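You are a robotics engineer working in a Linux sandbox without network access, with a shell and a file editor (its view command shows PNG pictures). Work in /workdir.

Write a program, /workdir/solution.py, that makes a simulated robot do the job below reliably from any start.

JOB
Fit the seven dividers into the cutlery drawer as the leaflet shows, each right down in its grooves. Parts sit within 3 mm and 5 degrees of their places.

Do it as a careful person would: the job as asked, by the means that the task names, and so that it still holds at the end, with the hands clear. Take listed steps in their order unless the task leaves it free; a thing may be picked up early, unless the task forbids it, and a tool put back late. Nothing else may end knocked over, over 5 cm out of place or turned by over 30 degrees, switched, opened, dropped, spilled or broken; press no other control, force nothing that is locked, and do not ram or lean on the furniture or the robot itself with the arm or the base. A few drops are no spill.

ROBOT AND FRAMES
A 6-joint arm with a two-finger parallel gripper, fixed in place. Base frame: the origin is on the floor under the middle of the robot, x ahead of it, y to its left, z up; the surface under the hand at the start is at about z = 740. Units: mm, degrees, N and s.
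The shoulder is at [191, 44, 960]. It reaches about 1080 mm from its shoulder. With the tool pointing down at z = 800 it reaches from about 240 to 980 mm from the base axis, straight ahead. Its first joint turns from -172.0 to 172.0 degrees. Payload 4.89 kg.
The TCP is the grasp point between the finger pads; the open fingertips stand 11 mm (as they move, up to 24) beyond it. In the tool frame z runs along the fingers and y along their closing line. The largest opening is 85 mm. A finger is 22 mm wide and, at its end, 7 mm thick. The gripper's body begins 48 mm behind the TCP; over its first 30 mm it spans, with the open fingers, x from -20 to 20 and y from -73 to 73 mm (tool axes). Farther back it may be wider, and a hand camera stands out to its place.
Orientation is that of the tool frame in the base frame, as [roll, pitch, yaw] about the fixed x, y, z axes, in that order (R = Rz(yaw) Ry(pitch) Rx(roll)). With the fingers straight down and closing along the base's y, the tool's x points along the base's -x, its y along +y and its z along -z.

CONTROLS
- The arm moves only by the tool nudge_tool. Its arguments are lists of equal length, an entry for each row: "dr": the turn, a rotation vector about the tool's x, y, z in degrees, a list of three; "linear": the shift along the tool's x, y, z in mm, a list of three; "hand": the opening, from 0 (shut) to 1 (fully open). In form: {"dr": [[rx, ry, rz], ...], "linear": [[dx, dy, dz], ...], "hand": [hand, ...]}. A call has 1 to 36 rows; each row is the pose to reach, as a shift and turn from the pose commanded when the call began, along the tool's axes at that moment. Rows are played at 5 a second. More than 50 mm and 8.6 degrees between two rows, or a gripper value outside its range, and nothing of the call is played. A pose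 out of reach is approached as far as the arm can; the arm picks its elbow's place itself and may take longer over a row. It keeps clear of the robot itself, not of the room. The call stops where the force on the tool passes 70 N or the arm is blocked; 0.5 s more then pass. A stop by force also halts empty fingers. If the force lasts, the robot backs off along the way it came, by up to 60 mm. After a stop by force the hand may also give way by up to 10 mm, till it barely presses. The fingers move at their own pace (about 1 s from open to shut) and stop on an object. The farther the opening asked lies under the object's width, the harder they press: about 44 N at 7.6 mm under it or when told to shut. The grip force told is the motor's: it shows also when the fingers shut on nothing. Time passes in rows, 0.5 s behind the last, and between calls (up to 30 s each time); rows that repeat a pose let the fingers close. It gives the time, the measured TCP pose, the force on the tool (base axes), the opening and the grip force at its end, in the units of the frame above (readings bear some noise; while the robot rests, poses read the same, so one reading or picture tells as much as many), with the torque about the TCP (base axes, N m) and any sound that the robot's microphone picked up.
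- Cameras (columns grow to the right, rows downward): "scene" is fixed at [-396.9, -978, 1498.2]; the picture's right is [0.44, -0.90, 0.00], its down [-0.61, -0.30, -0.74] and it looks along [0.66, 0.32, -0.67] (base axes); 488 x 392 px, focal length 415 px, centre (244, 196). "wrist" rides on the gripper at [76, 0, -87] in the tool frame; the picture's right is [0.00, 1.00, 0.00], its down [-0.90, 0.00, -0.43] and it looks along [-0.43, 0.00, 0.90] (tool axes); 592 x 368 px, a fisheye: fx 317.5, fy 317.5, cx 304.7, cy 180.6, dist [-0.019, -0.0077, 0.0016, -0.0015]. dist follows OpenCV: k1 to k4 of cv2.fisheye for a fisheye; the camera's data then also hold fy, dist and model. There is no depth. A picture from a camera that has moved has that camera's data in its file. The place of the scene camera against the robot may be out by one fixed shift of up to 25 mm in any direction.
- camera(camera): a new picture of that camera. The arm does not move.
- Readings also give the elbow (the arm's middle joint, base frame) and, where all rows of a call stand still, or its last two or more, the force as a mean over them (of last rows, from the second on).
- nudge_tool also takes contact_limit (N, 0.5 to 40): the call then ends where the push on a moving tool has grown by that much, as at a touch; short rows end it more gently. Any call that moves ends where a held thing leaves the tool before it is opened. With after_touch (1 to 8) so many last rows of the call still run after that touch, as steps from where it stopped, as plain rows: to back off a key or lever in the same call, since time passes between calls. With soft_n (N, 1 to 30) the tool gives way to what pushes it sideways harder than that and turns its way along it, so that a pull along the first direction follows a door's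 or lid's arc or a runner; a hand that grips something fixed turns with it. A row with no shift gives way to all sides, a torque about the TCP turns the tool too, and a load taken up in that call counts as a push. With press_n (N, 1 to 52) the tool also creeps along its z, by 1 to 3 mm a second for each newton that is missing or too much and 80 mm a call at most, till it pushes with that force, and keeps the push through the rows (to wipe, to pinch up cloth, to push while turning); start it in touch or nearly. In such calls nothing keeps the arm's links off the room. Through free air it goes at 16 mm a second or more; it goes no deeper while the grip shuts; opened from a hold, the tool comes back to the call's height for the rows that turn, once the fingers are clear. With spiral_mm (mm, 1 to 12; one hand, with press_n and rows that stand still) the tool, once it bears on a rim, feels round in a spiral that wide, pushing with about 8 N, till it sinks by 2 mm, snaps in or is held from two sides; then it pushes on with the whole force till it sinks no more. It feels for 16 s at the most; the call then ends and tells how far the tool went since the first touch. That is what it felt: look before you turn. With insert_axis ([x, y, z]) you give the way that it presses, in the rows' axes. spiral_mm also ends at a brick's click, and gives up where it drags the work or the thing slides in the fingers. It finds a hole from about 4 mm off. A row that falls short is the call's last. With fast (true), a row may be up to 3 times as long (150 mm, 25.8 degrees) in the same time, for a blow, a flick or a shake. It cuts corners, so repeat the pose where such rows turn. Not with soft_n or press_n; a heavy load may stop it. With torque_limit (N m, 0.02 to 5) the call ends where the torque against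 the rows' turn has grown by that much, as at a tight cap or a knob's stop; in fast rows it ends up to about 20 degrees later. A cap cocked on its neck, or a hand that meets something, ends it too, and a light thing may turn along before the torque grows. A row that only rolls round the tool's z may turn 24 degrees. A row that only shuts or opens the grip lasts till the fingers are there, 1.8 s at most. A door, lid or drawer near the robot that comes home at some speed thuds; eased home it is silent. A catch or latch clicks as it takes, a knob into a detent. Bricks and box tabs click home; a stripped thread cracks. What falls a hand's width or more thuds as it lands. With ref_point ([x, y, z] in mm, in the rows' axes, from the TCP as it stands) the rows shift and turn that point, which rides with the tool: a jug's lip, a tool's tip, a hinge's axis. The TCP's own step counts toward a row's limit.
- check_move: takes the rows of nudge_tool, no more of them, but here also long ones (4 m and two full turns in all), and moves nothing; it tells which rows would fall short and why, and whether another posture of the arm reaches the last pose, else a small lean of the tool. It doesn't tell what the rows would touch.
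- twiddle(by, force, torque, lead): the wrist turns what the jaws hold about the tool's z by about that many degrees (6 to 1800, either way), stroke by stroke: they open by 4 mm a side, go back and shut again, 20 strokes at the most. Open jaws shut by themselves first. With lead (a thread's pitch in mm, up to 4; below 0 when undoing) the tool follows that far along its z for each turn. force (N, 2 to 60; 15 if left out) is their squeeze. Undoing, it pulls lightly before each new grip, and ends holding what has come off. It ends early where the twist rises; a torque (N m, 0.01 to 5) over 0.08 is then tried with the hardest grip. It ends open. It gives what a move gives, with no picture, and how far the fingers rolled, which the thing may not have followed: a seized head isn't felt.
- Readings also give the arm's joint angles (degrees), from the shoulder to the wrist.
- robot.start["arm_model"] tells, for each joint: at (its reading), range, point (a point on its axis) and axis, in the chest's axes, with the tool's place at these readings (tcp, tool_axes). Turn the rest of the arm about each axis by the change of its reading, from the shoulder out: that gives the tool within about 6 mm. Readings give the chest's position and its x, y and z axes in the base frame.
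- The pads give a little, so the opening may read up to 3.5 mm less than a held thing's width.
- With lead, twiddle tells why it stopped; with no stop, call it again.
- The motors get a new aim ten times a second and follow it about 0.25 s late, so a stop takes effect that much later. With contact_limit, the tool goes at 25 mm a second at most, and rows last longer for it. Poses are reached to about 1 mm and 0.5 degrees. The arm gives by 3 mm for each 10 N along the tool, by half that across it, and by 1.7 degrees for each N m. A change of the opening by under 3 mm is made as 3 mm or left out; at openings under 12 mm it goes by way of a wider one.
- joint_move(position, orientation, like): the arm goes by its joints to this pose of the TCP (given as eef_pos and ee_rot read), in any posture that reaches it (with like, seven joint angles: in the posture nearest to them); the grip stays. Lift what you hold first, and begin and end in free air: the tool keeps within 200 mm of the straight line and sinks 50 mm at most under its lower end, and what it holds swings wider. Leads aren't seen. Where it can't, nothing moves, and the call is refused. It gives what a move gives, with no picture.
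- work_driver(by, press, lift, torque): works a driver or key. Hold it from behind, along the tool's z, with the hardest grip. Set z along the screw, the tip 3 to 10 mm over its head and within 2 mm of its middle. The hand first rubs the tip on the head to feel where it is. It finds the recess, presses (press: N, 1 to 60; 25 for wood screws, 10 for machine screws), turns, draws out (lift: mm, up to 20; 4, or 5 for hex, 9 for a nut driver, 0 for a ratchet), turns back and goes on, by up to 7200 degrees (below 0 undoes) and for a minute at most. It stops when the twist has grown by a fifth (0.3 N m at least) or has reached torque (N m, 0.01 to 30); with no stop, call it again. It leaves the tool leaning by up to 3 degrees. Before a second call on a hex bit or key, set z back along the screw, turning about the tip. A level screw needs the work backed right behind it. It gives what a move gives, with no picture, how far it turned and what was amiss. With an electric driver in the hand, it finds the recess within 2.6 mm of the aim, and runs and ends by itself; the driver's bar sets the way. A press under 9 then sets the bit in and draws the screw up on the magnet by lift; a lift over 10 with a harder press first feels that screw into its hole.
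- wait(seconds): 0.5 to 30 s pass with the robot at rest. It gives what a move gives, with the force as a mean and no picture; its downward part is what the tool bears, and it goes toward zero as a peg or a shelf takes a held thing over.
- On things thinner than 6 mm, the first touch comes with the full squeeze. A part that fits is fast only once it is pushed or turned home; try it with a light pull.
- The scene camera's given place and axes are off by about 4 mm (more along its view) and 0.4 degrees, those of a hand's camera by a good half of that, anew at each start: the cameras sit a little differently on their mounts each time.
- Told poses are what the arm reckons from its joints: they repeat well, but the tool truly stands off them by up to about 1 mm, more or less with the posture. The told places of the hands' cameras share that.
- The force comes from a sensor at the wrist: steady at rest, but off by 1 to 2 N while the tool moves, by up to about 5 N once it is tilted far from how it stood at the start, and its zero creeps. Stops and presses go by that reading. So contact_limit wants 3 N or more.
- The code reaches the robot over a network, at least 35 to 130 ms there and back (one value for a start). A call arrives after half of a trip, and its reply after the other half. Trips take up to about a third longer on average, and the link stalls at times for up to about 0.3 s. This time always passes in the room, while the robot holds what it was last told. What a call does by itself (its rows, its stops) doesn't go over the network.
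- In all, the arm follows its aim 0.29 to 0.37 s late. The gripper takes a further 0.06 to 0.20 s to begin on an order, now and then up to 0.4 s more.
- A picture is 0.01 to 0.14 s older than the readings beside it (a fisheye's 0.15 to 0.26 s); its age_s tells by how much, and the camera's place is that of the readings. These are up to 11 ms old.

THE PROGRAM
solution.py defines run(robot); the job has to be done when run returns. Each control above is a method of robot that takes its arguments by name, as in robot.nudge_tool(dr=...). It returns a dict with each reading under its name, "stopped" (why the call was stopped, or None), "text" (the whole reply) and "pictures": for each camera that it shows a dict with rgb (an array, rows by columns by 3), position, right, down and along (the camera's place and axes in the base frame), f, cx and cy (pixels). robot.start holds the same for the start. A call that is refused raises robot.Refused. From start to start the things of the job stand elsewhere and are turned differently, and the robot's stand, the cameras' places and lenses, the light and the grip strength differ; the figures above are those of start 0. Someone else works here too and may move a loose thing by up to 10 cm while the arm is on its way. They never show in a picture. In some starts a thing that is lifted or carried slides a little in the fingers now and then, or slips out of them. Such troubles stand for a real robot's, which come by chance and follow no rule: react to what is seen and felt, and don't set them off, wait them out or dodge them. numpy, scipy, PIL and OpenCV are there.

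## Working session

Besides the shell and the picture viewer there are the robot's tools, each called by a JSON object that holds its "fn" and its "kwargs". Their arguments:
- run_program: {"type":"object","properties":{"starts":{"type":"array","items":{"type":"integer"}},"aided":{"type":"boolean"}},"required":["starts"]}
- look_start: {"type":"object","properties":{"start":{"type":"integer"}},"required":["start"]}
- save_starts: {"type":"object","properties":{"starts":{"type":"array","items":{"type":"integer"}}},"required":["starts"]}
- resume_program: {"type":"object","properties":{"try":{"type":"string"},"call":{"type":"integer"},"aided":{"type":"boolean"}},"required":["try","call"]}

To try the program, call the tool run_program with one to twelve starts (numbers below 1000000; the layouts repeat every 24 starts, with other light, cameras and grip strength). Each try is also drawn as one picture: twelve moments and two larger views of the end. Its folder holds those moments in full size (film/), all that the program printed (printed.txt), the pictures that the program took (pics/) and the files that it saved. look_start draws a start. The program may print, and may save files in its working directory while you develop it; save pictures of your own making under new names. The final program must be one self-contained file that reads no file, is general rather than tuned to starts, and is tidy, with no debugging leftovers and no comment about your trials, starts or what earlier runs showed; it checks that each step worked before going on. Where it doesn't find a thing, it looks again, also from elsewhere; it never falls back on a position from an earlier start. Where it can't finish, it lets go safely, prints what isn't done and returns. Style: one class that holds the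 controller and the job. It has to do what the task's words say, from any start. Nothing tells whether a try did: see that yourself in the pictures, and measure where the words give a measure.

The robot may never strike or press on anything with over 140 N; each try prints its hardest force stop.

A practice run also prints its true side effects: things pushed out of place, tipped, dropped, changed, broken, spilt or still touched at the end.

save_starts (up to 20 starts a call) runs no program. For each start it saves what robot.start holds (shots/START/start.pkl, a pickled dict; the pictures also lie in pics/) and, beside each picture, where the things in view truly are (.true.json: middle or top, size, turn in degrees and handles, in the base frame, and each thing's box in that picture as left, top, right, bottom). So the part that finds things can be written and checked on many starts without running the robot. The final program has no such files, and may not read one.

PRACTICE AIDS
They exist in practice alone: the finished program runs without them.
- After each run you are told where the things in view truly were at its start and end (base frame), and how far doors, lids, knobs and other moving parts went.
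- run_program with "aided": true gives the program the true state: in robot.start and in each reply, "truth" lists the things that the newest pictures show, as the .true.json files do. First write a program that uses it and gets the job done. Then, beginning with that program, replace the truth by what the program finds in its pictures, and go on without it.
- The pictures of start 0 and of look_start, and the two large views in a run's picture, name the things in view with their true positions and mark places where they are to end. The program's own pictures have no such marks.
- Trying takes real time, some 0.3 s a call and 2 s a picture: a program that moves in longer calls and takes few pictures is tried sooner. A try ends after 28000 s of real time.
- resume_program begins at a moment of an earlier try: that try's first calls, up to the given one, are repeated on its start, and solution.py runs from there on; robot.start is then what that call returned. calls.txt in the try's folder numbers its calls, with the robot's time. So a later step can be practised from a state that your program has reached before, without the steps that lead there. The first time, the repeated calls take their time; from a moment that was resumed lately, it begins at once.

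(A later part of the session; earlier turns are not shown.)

View /workdir/dev/mont0.png

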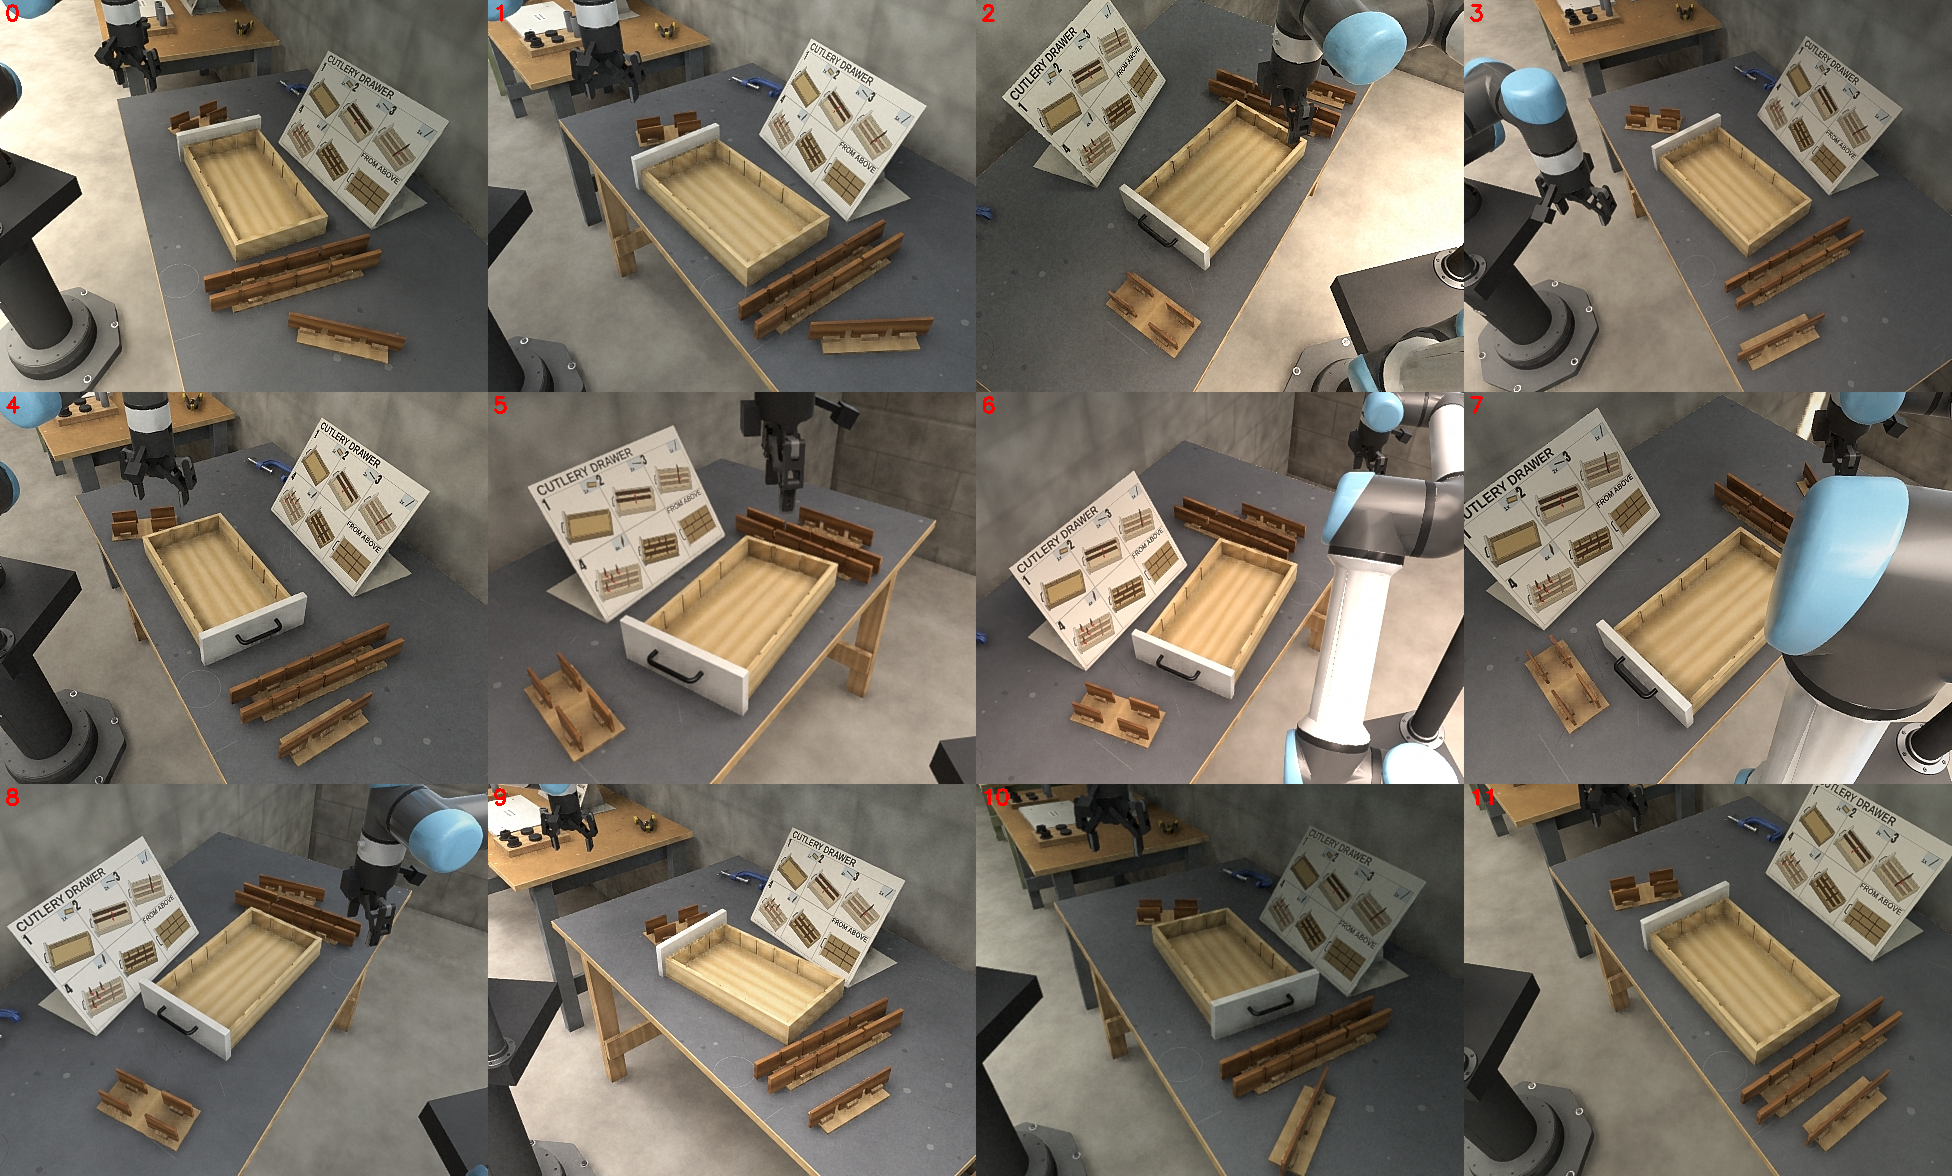

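View /workdir/dev/mont1.png

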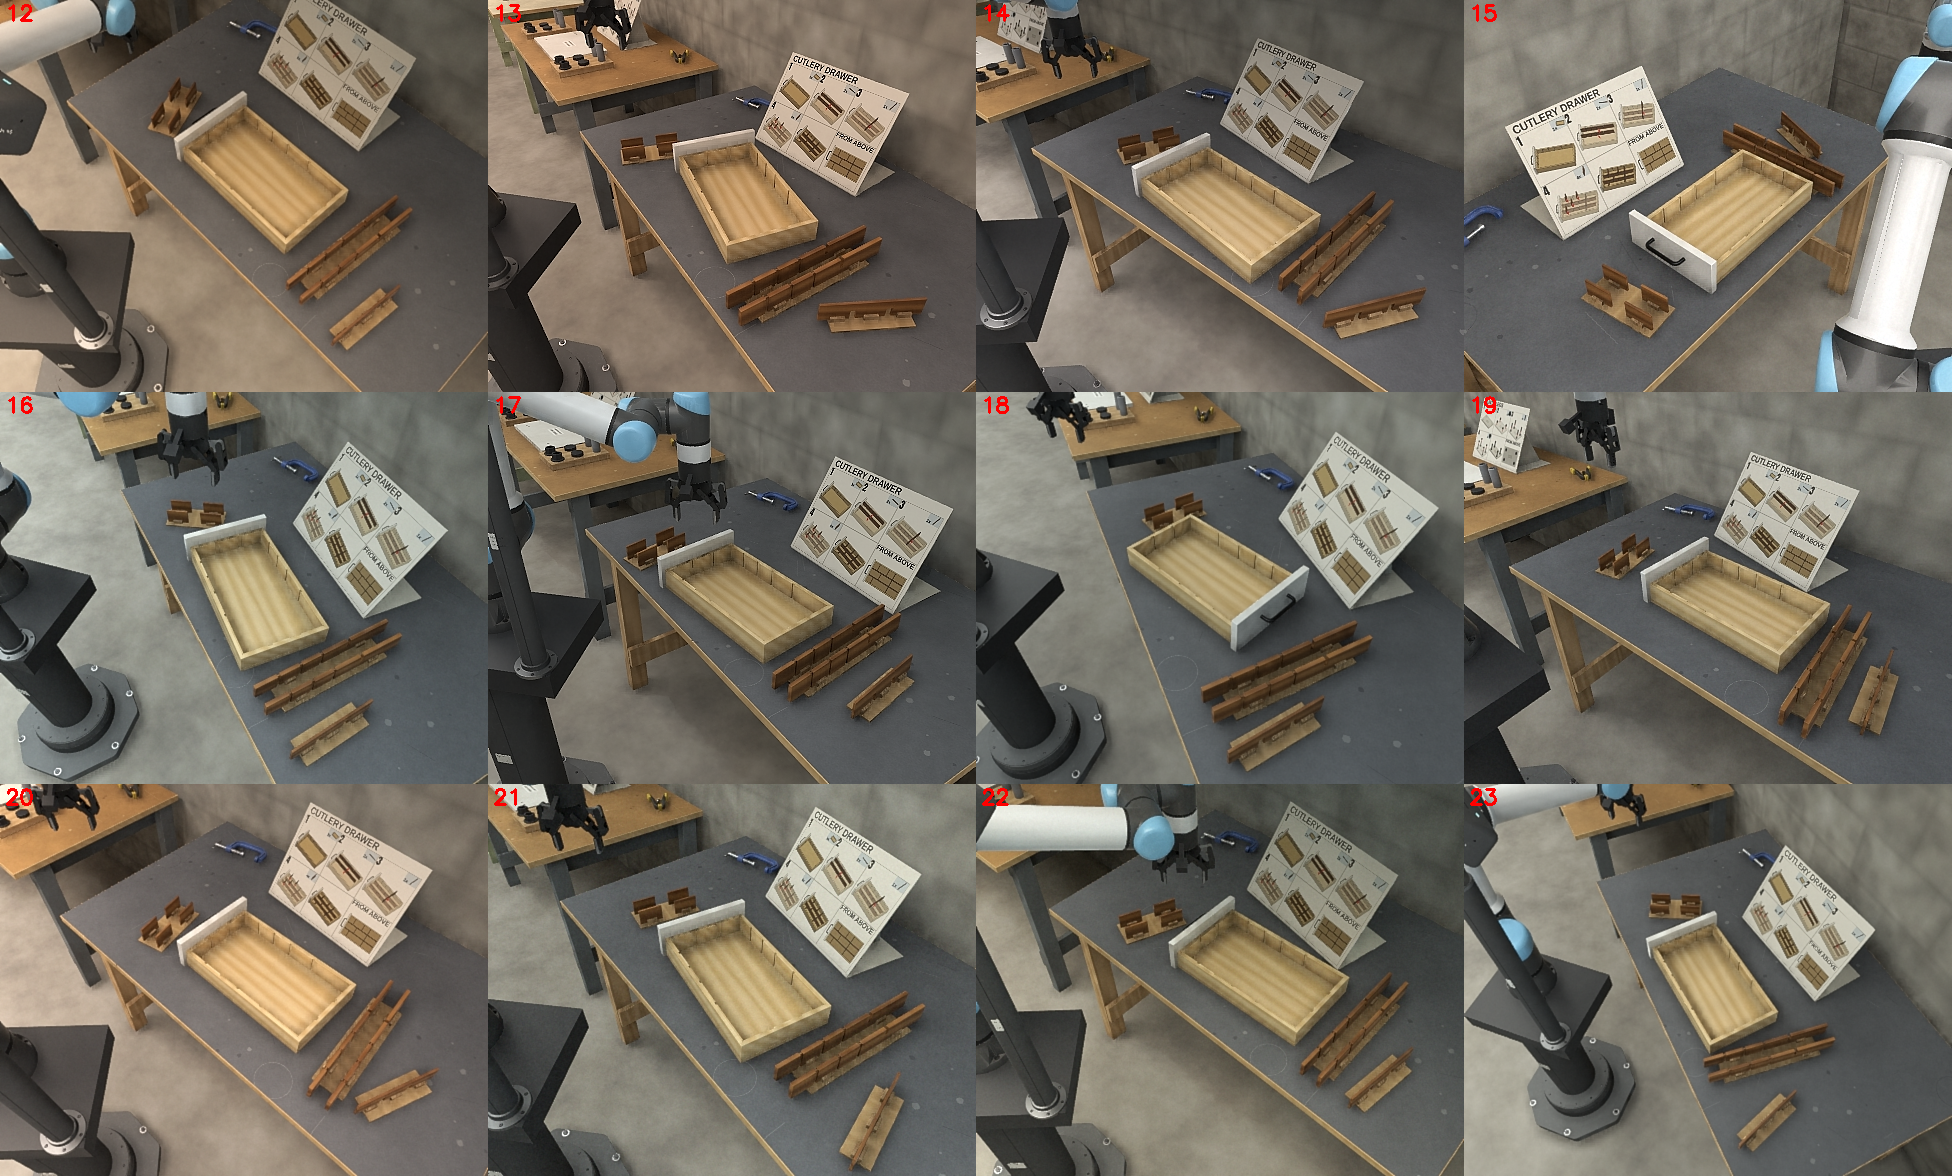

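```bash
cd /workdir; cat > dev/lib.py <<'E'
import numpy as np, cv2, json, pickle
from scipy.spatial.transform import Rotation as Rot
def ray(cam,uv):
    uv=np.atleast_2d(np.array(uv,float))
    if 'dist' in cam:
        K=np.array([[cam['f'],0,cam['cx']],[0,cam['fy'],cam['cy']],[0,0,1]])
        n=cv2.fisheye.undistortPoints(uv.reshape(-1,1,2),K,np.array(cam['dist'],float)).reshape(-1,2)
    else:
        n=(uv-[cam['cx'],cam['cy']])/cam['f']
    return n[:,:1]*np.array(cam['right'])+n[:,1:]*np.array(cam['down'])+np.array(cam['along'])
def hit(cam,uv,z):
    d=ray(cam,uv); p=np.array(cam['position'])
    return p+d*((z-p[2])/d[:,2:3])
def proj(cam,P):
    P=np.asarray(P,float)
    d=P-np.array(cam['position'])
    x=d@np.array(cam['right']);y=d@np.array(cam['down']);z=d@np.array(cam['along'])
    if 'dist' in cam:
        r=np.hypot(x,y)+1e-9; th=np.arctan2(r,z);k=cam['dist'];t2=th*th
        td=th*(1+t2*(k[0]+t2*(k[1]+t2*(k[2]+t2*k[3]))))
        return np.stack([cam['cx']+cam['f']*td*x/r,cam['cy']+cam['fy']*td*y/r],-1)
    return np.stack([cam['cx']+cam['f']*x/z,cam['cy']+cam['f']*y/z],-1)
def load(path):
    cam=json.load(open(path[:-4]+'.json')); cam['rgb']=cv2.imread(path)[:,:,::-1].copy(); return cam
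def warp(cam,o,ex,ey,w,h,res,interp=cv2.INTER_CUBIC):
    u=(np.arange(int(w/res))+.5)*res-w/2; v=(np.arange(int(h/res))+.5)*res-h/2
    P=np.array(o,float)+u[None,:,None]*np.array(ex)+v[:,None,None]*np.array(ey)
    m=proj(cam,P).astype(np.float32)
    return cv2.remap(cam['rgb'],m[...,0],m[...,1],interp)
E
python3 -c "
import sys; sys.path.insert(0,'dev')
from lib import *
c=pickle.load(open('shots/0/start.pkl','rb'))['pictures']['scene']
print(hit(c,[[279,147],[374,228]],740))
a,b=hit(c,[[279,147],[374,228]],740)
e=(b-a)/np.linalg.norm(b-a)
for z in range(860,1000,20):
    p,q=hit(c,[[328,51],[446,120]],z); print(z,p,q,np.linalg.norm(p-q),(p-a)@e)
"
```

```text
[[ 601.59120894 -611.25218172  740.        ]
 [ 386.31632144 -956.82716029  740.        ]]
860 [1083.58059132 -600.13501479  860.        ] [  774.61602092 -1047.24512239   860.        ] 543.476360184443 -264.2856455290509
880 [1037.18508548 -611.97660004  880.        ] [  737.90288958 -1045.07510915   880.        ] 526.4448227295874 -229.70333356051003
900 [ 990.78957964 -623.81818528  900.        ] [  701.18975825 -1042.90509592   900.        ] 509.4132852747315 -195.12102159196897
920 [ 944.3940738  -635.65977053  920.        ] [  664.47662691 -1040.73508268   920.        ] 492.381747819876 -160.5387096234281
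940 [ 897.99856796 -647.50135578  940.        ] [  627.76349557 -1038.56506944   940.        ] 475.3502103650204 -125.95639765488734
960 [ 851.60306212 -659.34294102  960.        ] [  591.05036424 -1036.39505621   960.        ] 458.3186729101649 -91.37408568634643
980 [ 805.20755628 -671.18452627  980.        ] [  554.3372329  -1034.22504297   980.        ] 441.2871354553091 -56.791773717805455
```

```bash
cd /workdir; cat > solution.py <<'E'
import numpy as np, pickle
from scipy.spatial.transform import Rotation as Rot
CAM=np.array([76,0,-87.]); AL=np.array([-0.4286,0,0.9035])
def Rof(e): return Rot.from_euler('xyz',e,degrees=True).as_matrix()
def down(yaw):
    c,s=np.cos(np.radians(yaw)),np.sin(np.radians(yaw))
    return np.array([[c,s,0],[s,-c,0],[0,0,-1.]])
class J:
    def __init__(s,robot):
        s.r=robot; s.p=np.array(robot.start['eef_pos']); s.R=Rof(robot.start['ee_rot']); s.h=1.0
    def go(s,p,R,h=None,**kw):
        if h is not None: s.h=h
        p=np.array(p,float)
        d=s.R.T@(p-s.p); w=Rot.from_matrix(s.R.T@R).as_rotvec(degrees=True)
        n=int(max(1,np.ceil(np.linalg.norm(d)/45),np.ceil(np.linalg.norm(w)/8)))
        if n>34:
            s.go((s.p+p)/2,s.R@Rot.from_rotvec(w/2,degrees=True).as_matrix()); return s.go(p,R)
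        t=list(np.arange(1,n+1)/n)+[1,1]
        o=s.r.nudge_tool(dr=[list(w*k) for k in t],linear=[list(d*k) for k in t],hand=[s.h]*len(t),**kw)
        s.p=p;s.R=R
        print(o['text'].replace('\n',' | '),'ERR',np.round(np.array(o['eef_pos'])-p,2))
        return o
    def look(s,target,dist,yaw,pitch):
        R=down(yaw)@Rot.from_euler('y',pitch,degrees=True).as_matrix()
        c=np.array(target)-dist*(R@AL)
        s.go(c-R@CAM,R)
        o=s.r.camera(camera='wrist'); print(o.keys()); return o
def run(robot):
    j=J(robot)
    j.go([330,-600,1050],down(148))
    j.look([550,-822,878],380,148,-30)
    j.look([600,-740,900],240,148,-30)
    j.look([500,-900,900],240,148,-30)
    j.look([570,-740,810],240,148,-20)
    j.look([470,-880,810],240,148,-20)
    j.go([330,-600,1050],down(139))
    j.look([365,-610,790],380,139,25)
    j.look([365,-610,790],300,139,0)
    j.look([365,-610,790],300,139,-15)
    j.look([450,-510,790],200,139,0)
    j.look([280,-710,790],200,139,0)
    j.look([365,-610,790],330,229,0)
    j.look([440,-520,790],200,229,0)
    j.look([365,-610,790],330,49,0)
    j.look([280,-710,790],200,49,0)
    j.look([150,-830,770],330,44,0)
    j.look([150,-830,770],200,44,0)
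    j.look([150,-830,770],200,44,-25)
    j.look([150,-830,770],300,134,25)
    j.look([57,-966,770],220,102,0)
    j.look([57,-966,770],220,12,-10)
    j.go([330,-600,1050],down(100))
    j.look([589,-332,770],220,155,0)
    j.look([589,-332,770],200,65,0)
    j.look([589,-332,770],200,65,-20)
E
```

```text
(no output)
```

{"fn": "run_program", "kwargs": {"starts": [0], "aided": true}}

```text
start 0: the program ran to its end; ended at 66 s after 49 calls; force stops 1, the hardest at 72 N; side effects: none; picture: runs/004_start0/film.png
truly, at the start (base frame, mm): cutlery drawer middle [372.0, -602.0, 787.0], turned -131.0 degrees; long divider middle [167.0, -813.0, 769.0], turned -46.0 degrees; long divider middle [132.0, -846.0, 769.0], turned -46.0 degrees; cross divider middle [57.0, -966.0, 769.0], turned -168.0 degrees; short divider middle [551.0, -285.0, 769.0], turned -115.0 degrees; short divider middle [650.0, -331.0, 769.0], turned -115.0 degrees; short divider middle [528.0, -333.0, 769.0], turned -115.0 degrees; short divider middle [627.0, -380.0, 769.0], turned -115.0 degrees; divider rack middle [589.0, -332.0, 749.0], turned -115.0 degrees
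truly, at the end (base frame, mm): cutlery drawer middle [372.0, -602.0, 787.0], turned -131.0 degrees; long divider middle [167.0, -813.0, 769.0], turned -46.0 degrees; long divider middle [132.0, -846.0, 769.0], turned -46.0 degrees; cross divider middle [57.0, -966.0, 769.0], turned -168.0 degrees; short divider middle [551.0, -285.0, 769.0], turned -115.0 degrees; short divider middle [650.0, -331.0, 769.0], turned -115.0 degrees; short divider middle [528.0, -333.0, 769.0], turned -115.0 degrees; short divider middle [627.0, -380.0, 769.0], turned -115.0 degrees; g clamp middle [926.0, -559.0, 753.0], turned -123.0 degrees; divider rack middle [589.0, -332.0, 749.0], turned -115.0 degrees; leaflet middle [567.0, -831.0, 873.0], turned -125.0 degrees
0, 1.0]] ERR [-31.2   31.12  -2.2 ]
dict_keys(['stopped', 'text', 'taken', 'truth', 'pictures'])
clock: 58.0 | eef_pos: [410.0, -638.0, 971.6] | ee_rot: [-179.9, 13.3, 80.3] | ft_force: [-0.3, -0.1, -0.3] | mean force: [0.1, 0.27, -0.21] | ft_torque: [-0.02, -0.02, 0.0] | width: 85.1 | grasp_force: 0.1 | joint angles: [-69.6, 29.5, 0.0, 81.9, 122.8, 96.7, 29.4] | elbow: [139.0, -193.9, 1329.8] | joints allow a turn about the tool's z of: [140.0, -200.0] | chest position: [-0.2, 0.2, 960.0] | chest axes: [[1.0, 0.0001, 0.0], [-0.0001, 1.0, 0.0], [0.0, 0.0, 1.0]] ERR [ 80.  -38.  -78.4]
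clock: 61.0 | eef_pos: [723.9, -501.8, 755.5] | ee_rot: [-169.2, 7.4, 136.3] | ft_force: [-2.0, 1.0, 4.4] | mean force: [-1.24, 0.94, 3.62] | ft_torque: [0.1, -0.1, 0.09] | width: 85.6 | grasp_force: 0.0 | joint angles: [-43.2, 58.6, 0.0, 62.5, 128.4, 100.9, 0.5] | elbow: [329.0, -243.1, 1181.0] | joints allow a turn about the tool's z of: [170.0, -170.0] | chest position: [-0.3, 0.3, 960.0] | chest axes: [[1.0, 0.0001, 0.0001], [-0.0001, 1.0, -0.0001], [-0.0001, 0.0001, 1.0]] ERR [ 151.48 -177.53 -126.27]
dict_keys(['stopped', 'text', 'taken', 'truth', 'pictures'])
clock: 64.6 | eef_pos: [738.2, -516.9, 754.0] | ee_rot: [174.7, 11.2, 46.9] | ft_force: [-19.4, -5.0, 33.3] | mean force: [-19.36, -4.93, 33.01] | ft_torque: [1.07, 1.1, 0.8] | width: 86.9 | grasp_force: 4.7 | joint angles: [-43.2, 62.5, 0.0, 54.1, 122.0, 101.1, 88.9] | elbow: [339.8, -253.0, 1155.9] | joints allow a turn about the tool's z of: [80.0, -260.0] | chest position: [-1.2, 0.5, 959.9] | chest axes: [[1.0, 0.0, 0.0012], [0.0, 1.0, -0.0004], [-0.0012, 0.0004, 1.0]] ERR [ 145.09 -193.71 -109.7 ]
dict_keys(['stopped', 'text', 'taken', 'truth', 'pictures'])
clock: 66.1 | eef_pos: [756.0, -503.5, 753.9] | ee_rot: [176.7, 28.7, 47.7] | ft_force: [0.5, 1.7, 5.6] | mean force: [-34.86, -15.97, 62.46] | ft_torque: [0.14, 0.11, -0.04] | width: 85.6 | grasp_force: 0.0 | joint angles: [-37.1, 68.3, 0.0, 44.6, 113.8, 118.8, 94.2] | elbow: [380.0, -232.1, 1116.9] | joints allow a turn about the tool's z of: [80.0, -270.0] | chest position: [0.1, 0.4, 960.0] | chest axes: [[1.0, 0.0008, 0.0001], [-0.0008, 1.0, -0.0002], [-0.0001, 0.0002, 1.0]] | stops so far: 1, the hardest at 72 N | stopped in row 5: the force on the tool passed its limit at 72 N (the readings are from after the stop); the commanded pose is now the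 measured one ERR [ 149.6  -208.82 -100.82]
dict_keys(['stopped', 'text', 'taken', 'truth', 'pictures'])
```

```bash
cd /workdir; ls runs/004_start0 runs/004_start0/pics; grep -v dict_keys runs/004_start0/printed.txt | sed -e 's/| chest position[^|]*| chest axes: \[\[[^|]*\]\]//' -e 's/ft_force.*joint angles/J/' | cut -c1-600; head -20 runs/004_start0/calls.txt
```

```text
runs/004_start0:
calls.txt
film
film.png
pics
printed.txt
solution.py

runs/004_start0/pics:
000_scene.json
000_scene.png
000_wrist.json
000_wrist.png
003_wrist.json
003_wrist.png
006_wrist.json
006_wrist.png
008_wrist.json
008_wrist.png
010_wrist.json
010_wrist.png
013_wrist.json
013_wrist.png
016_wrist.json
016_wrist.png
019_wrist.json
019_wrist.png
021_wrist.json
021_wrist.png
023_wrist.json
023_wrist.png
026_wrist.json
026_wrist.png
028_wrist.json
028_wrist.png
031_wrist.json
031_wrist.png
034_wrist.json
034_wrist.png
036_wrist.json
036_wrist.png
038_wrist.json
038_wrist.png
041_wrist.json
041_wrist.png
043_wrist.json
043_wrist.png
046_wrist.json
046_wrist.png
048_wrist.json
048_wrist.png
051_wrist.json
051_wrist.png
055_wrist.json
055_wrist.png
057_wrist.json
057_wrist.png
060_wrist.json
060_wrist.png
clock: 2.3 | eef_pos: [330.3, -600.1, 1050.0] | ee_rot: [179.8, -0.2, 147.9] | J: [-77.5, 21.9, 0.0, 77.2, 98.9, 90.0, -45.4] | elbow: [100.9, -152.9, 1353.8] | joints allow a turn about the tool's z of: [220.0, -130.0]  ERR [ 0.3 -0.1  0. ]
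clock: 4.3 | eef_pos: [377.6, -714.2, 1057.0] | ee_rot: [-180.0, 29.7, 147.8] | J: [-82.9, 28.0, 0.0, 77.1, 125.0, 67.4, -46.7] | elbow: [91.9, -196.9, 1335.0] | joints allow a turn about the tool's z of: [220.0, -120.0]  ERR [0.09 0.02 0.45]
clock: 6.3 | eef_pos: [525.0, -692.8, 999.0] | ee_rot: [-179.9, 30.1, 147.9] | J: [-70.6, 36.6, 0.0, 73.5, 134.5, 71.9, -34.6] | elbow: [150.8, -236.9, 1301.0] | joints allow a turn about the tool's z of: [210.0, -140.0]  ERR [-0.21  0.47 -0.01]
clock: 8.5 | eef_pos: [425.7, -853.2, 999.0] | ee_rot: [-179.9, 30.1, 147.9] | J: [-80.8, 52.6, 0.0, 44.1, 117.7, 67.9, -44.6] | elbow: [121.0, -332.0, 1217.9] | joints allow a turn about the tool's z of: [220.0, -130.0]  ERR [ 0.49  0.07 -0.01]
clock: 10.7 | eef_pos: [511.2, -702.8, 923.5] | ee_rot: [-179.8, 19.9, 147.9] | J: [-70.0, 43.0, 0.0, 69.2, 128.2, 78.1, -36.2] | elbow: [166.2, -269.9, 1271.0] | joints allow a turn about the tool's z of: [210.0, -130.0]  ERR [0.27 0.29 0.68]
clock: 12.8 | eef_pos: [410.9, -842.6, 923.2] | ee_rot: [-179.8, 20.0, 147.9] | J: [-79.7, 56.1, 0.0, 44.2, 114.2, 75.5, -45.8] | elbow: [130.1, -345.8, 1197.1] | joints allow a turn about the tool's z of: [220.0, -130.0]  ERR [-0.03  0.49  0.38]
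clock: 15.6 | eef_pos: [330.1, -600.1, 1050.3] | ee_rot: [179.9, 0.0, 139.0] | J: [-77.5, 21.8, 0.0, 77.4, 99.1, 90.0, -36.5] | elbow: [100.9, -151.9, 1354.9] | joints allow a turn about the tool's z of: [210.0, -130.0]  ERR [ 0.1 -0.1  0.3]
clock: 17.6 | eef_pos: [387.5, -628.9, 1058.9] | ee_rot: [-179.8, -24.9, 138.9] | J: [-69.4, 47.9, 0.0, 31.6, 57.3, 101.7, -26.0] | elbow: [178.1, -292.8, 1245.1] | joints allow a turn about the tool's z of: [200.0, -150.0]  ERR [ 0.16  0.52 -0.13]
clock: 19.6 | eef_pos: [325.5, -575.6, 974.5] | ee_rot: [-180.0, 0.1, 139.2] | J: [-77.5, 21.1, 0.0, 89.8, 111.0, 90.0, -36.7] | elbow: [100.1, -147.9, 1356.0] | joints allow a turn about the tool's z of: [210.0, -130.0]  ERR [ 0.18 -0.1   0.45]
clock: 21.2 | eef_pos: [290.9, -545.3, 954.6] | ee_rot: [-179.9, 14.9, 139.1] | J: [-84.4, 12.0, 0.0, 109.7, 132.7, 79.9, -42.5] | elbow: [76.0, -87.0, 1375.9] | joints allow a turn about the tool's z of: [210.0, -130.0]  ERR [0.18 0.13 0.43]
clock: 23.2 | eef_pos: [442.8, -503.2, 883.2] | ee_rot: [-179.9, -0.1, 139.1] | J: [-64.9, 26.6, 0.0, 96.6, 123.2, 90.1, -24.0] | elbow: [146.9, -169.0, 1340.0] | joints allow a turn about the tool's z of: [200.0, -150.0]  ERR [ 0.14  0.42 -0.5 ]
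clock: 25.6 | eef_pos: [272.3, -703.6, 883.6] | ee_rot: [-179.9, 0.0, 139.0] | J: [-83.7, 38.9, 0.0, 76.0, 114.9, 90.1, -42.7] | elbow: [95.8, -265.0, 1291.2] | joints allow a turn about the tool's z of: [210.0, -130.0]  ERR [-0.36  0.02 -0.1 ]
clock: 29.2 | eef_pos: [321.9, -659.1, 1001.1] | ee_rot: [180.0, -0.1, -131.1] | J: [-79.2, 30.2, 0.0, 72.3, 102.5, 90.1, -128.1] | elbow: [106.9, -208.1, 1327.0] | joints allow a turn about the tool's z of: [300.0, -40.0]  ERR [-0.17  0.29 -0.05]
clock: 31.5 | eef_pos: [434.1, -527.6, 883.9] | ee_rot: [180.0, -0.2, -131.1] | J: [-66.6, 28.2, 0.0, 94.0, 122.2, 90.2, -115.5] | elbow: [145.9, -182.1, 1335.0] | joints allow a turn about the tool's z of: [290.0, -60.0]  ERR [ 0.48 -0.26  0.2 ]
clock: 37.3 | eef_pos: [407.8, -560.9, 1000.8] | ee_rot: [-179.8, 0.1, 49.1] | J: [-69.8, 23.5, 0.0, 82.2, 105.6, 90.2, 61.1] | elbow: [125.1, -156.9, 1349.9] | joints allow a turn about the tool's z of: [110.0, -230.0]  ERR [-0.13 -0.29 -0.36]
clock: 39.5 | eef_pos: [286.2, -702.9, 883.4] | ee_rot: [-179.8, 0.1, 49.1] | J: [-82.5, 39.5, 0.0, 75.0, 114.4, 90.2, 48.4] | elbow: [101.8, -266.9, 1288.0] | joints allow a turn about the tool's z of: [120.0, -220.0]  ERR [-0.18 -0.24 -0.3 ]
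clock: 41.5 | eef_pos: [196.6, -784.3, 981.8] | ee_rot: [-180.0, 0.0, 44.0] | J: [-89.8, 44.0, 0.0, 52.2, 96.2, 90.0, 46.2] | elbow: [67.9, -294.9, 1265.9] | joints allow a turn about the tool's z of: [120.0, -220.0]  ERR [-0.47  0.24  0.64]
clock: 43.3 | eef_pos: [156.7, -823.5, 864.2] | ee_rot: [-180.0, 0.0, 44.0] | J: [-92.6, 53.4, 0.0, 52.4, 105.9, 90.1, 43.5] | elbow: [52.0, -341.0, 1213.0] | joints allow a turn about the tool's z of: [130.0, -210.0]  ERR [-0.29 -0.25  0.5 ]
clock: 45.4 | eef_pos: [184.6, -796.6, 851.3] | ee_rot: [180.0, 25.1, 44.0] | J: [-85.0, 47.1, 0.0, 74.9, 138.4, 109.3, 48.2] | elbow: [94.0, -308.9, 1248.8] | joints allow a turn about the tool's z of: [120.0, -220.0]  ERR [-0.22 -0.23  0.49]
clock: 48.4 | eef_pos: [174.0, -836.7, 933.8] | ee_rot: [-172.1, -13.8, 111.5] | J: [-87.9, 71.9, 0.0, 4.4, 65.9, 102.1, -19.3] | elbow: [81.9, -402.8, 1092.0] | out of reach, approached as far as the arm can: row 11 (row 11: joint 3 at its end (1 is at the shoulder); short by 11.0 mm and 8.0 degrees) | joints allow a turn about the tool's z of: [190.0, -150.0]  ERR [  3.07  14.97 -25.23]
clock: 50.8 | eef_pos: [27.5, -903.4, 875.9] | ee_rot: [-179.4, 13.0, 82.7] | J: [-100.6, 58.3, 0.0, 45.6, 116.9, 89.9, -3.2] | elbow: [0.2, -357.1, 1183.0] | joints allow a turn about the tool's z of: [170.0, -170.0]  ERR [-25.7   44.71  -5.87]
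clock: 54.4 | eef_pos: [62.4, -927.1, 874.7] | ee_rot: [166.5, 10.4, -10.0] | J: [-95.2, 65.0, 0.0, 33.2, 110.9, 101.2, 92.3] | elbow: [31.8, -384.1, 1140.2] | joints allow a turn about the tool's z of: [80.0, -260.0]  ERR [-31.2   31.12  -2.2 ]
clock: 58.0 | eef_pos: [410.0, -638.0, 971.6] | ee_rot: [-179.9, 13.3, 80.3] | J: [-69.6, 29.5, 0.0, 81.9, 122.8, 96.7, 29.4] | elbow: [139.0, -193.9, 1329.8] | joints allow a turn about the tool's z of: [140.0, -200.0]  ERR [ 80.  -38.  -78.4]
clock: 61.0 | eef_pos: [723.9, -501.8, 755.5] | ee_rot: [-169.2, 7.4, 136.3] | J: [-43.2, 58.6, 0.0, 62.5, 128.4, 100.9, 0.5] | elbow: [329.0, -243.1, 1181.0] | joints allow a turn about the tool's z of: [170.0, -170.0]  ERR [ 151.48 -177.53 -126.27]
clock: 64.6 | eef_pos: [738.2, -516.9, 754.0] | ee_rot: [174.7, 11.2, 46.9] | J: [-43.2, 62.5, 0.0, 54.1, 122.0, 101.1, 88.9] | elbow: [339.8, -253.0, 1155.9] | joints allow a turn about the tool's z of: [80.0, -260.0]  ERR [ 145.09 -193.71 -109.7 ]
clock: 66.1 | eef_pos: [756.0, -503.5, 753.9] | ee_rot: [176.7, 28.7, 47.7] | J: [-37.1, 68.3, 0.0, 44.6, 113.8, 118.8, 94.2] | elbow: [380.0, -232.1, 1116.9] | joints allow a turn about the tool's z of: [80.0, -270.0]  | stops so far: 1, the hardest at 72 N | stopped in row 5: the force on the tool passed its limit at 72 N (the readings are from after the stop); the commanded pose is now the measured one ERR [ 149.6  -208.82 -100.82]
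1 2.3 s nudge_tool
2 4.3 s nudge_tool
3 4.3 s camera
4 6.3 s nudge_tool
5 6.4 s camera
6 8.5 s nudge_tool
7 8.6 s camera
8 10.7 s nudge_tool
9 10.8 s camera
10 12.8 s nudge_tool
11 12.8 s camera
12 15.6 s nudge_tool
13 17.6 s nudge_tool
14 17.6 s camera
15 19.6 s nudge_tool
16 19.6 s camera
17 21.2 s nudge_tool
18 21.3 s camera
19 23.2 s nudge_tool
20 23.3 s camera
```

```bash
cd /workdir; cat > dev/m.py <<'E'
import sys,cv2,numpy as np
# usage: m.py out scale cols files...
out,sc,cols=sys.argv[1],float(sys.argv[2]),int(sys.argv[3])
ims=[]
for f in sys.argv[4:]:
    im=cv2.imread(f); im=cv2.resize(im,None,fx=sc,fy=sc,interpolation=cv2.INTER_CUBIC if sc>=1 else cv2.INTER_AREA)
    cv2.putText(im,f.split('/')[-1][:-4],(4,14),0,0.5,(0,0,255),1); ims.append(im)
H=max(i.shape[0] for i in ims);W=max(i.shape[1] for i in ims)
ims=[cv2.copyMakeBorder(i,0,H-i.shape[0],0,W-i.shape[1],0) for i in ims]
while len(ims)%cols: ims.append(ims[0]*0)
cv2.imwrite(out,np.vstack([np.hstack(ims[i:i+cols]) for i in range(0,len(ims),cols)]))
E
P=runs/004_start0/pics; python3 dev/m.py dev/a.png 1.6 2 $P/003_wrist.png $P/006_wrist.png $P/008_wrist.png $P/010_wrist.png $P/013_wrist.png
python3 dev/m.py dev/b.png 1.6 2 $P/016_wrist.png $P/019_wrist.png $P/021_wrist.png $P/023_wrist.png $P/026_wrist.png $P/028_wrist.png
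python3 dev/m.py dev/c.png 1.6 2 $P/031_wrist.png $P/036_wrist.png $P/038_wrist.png $P/041_wrist.png $P/043_wrist.png $P/048_wrist.png
```

```text
(no output)
```

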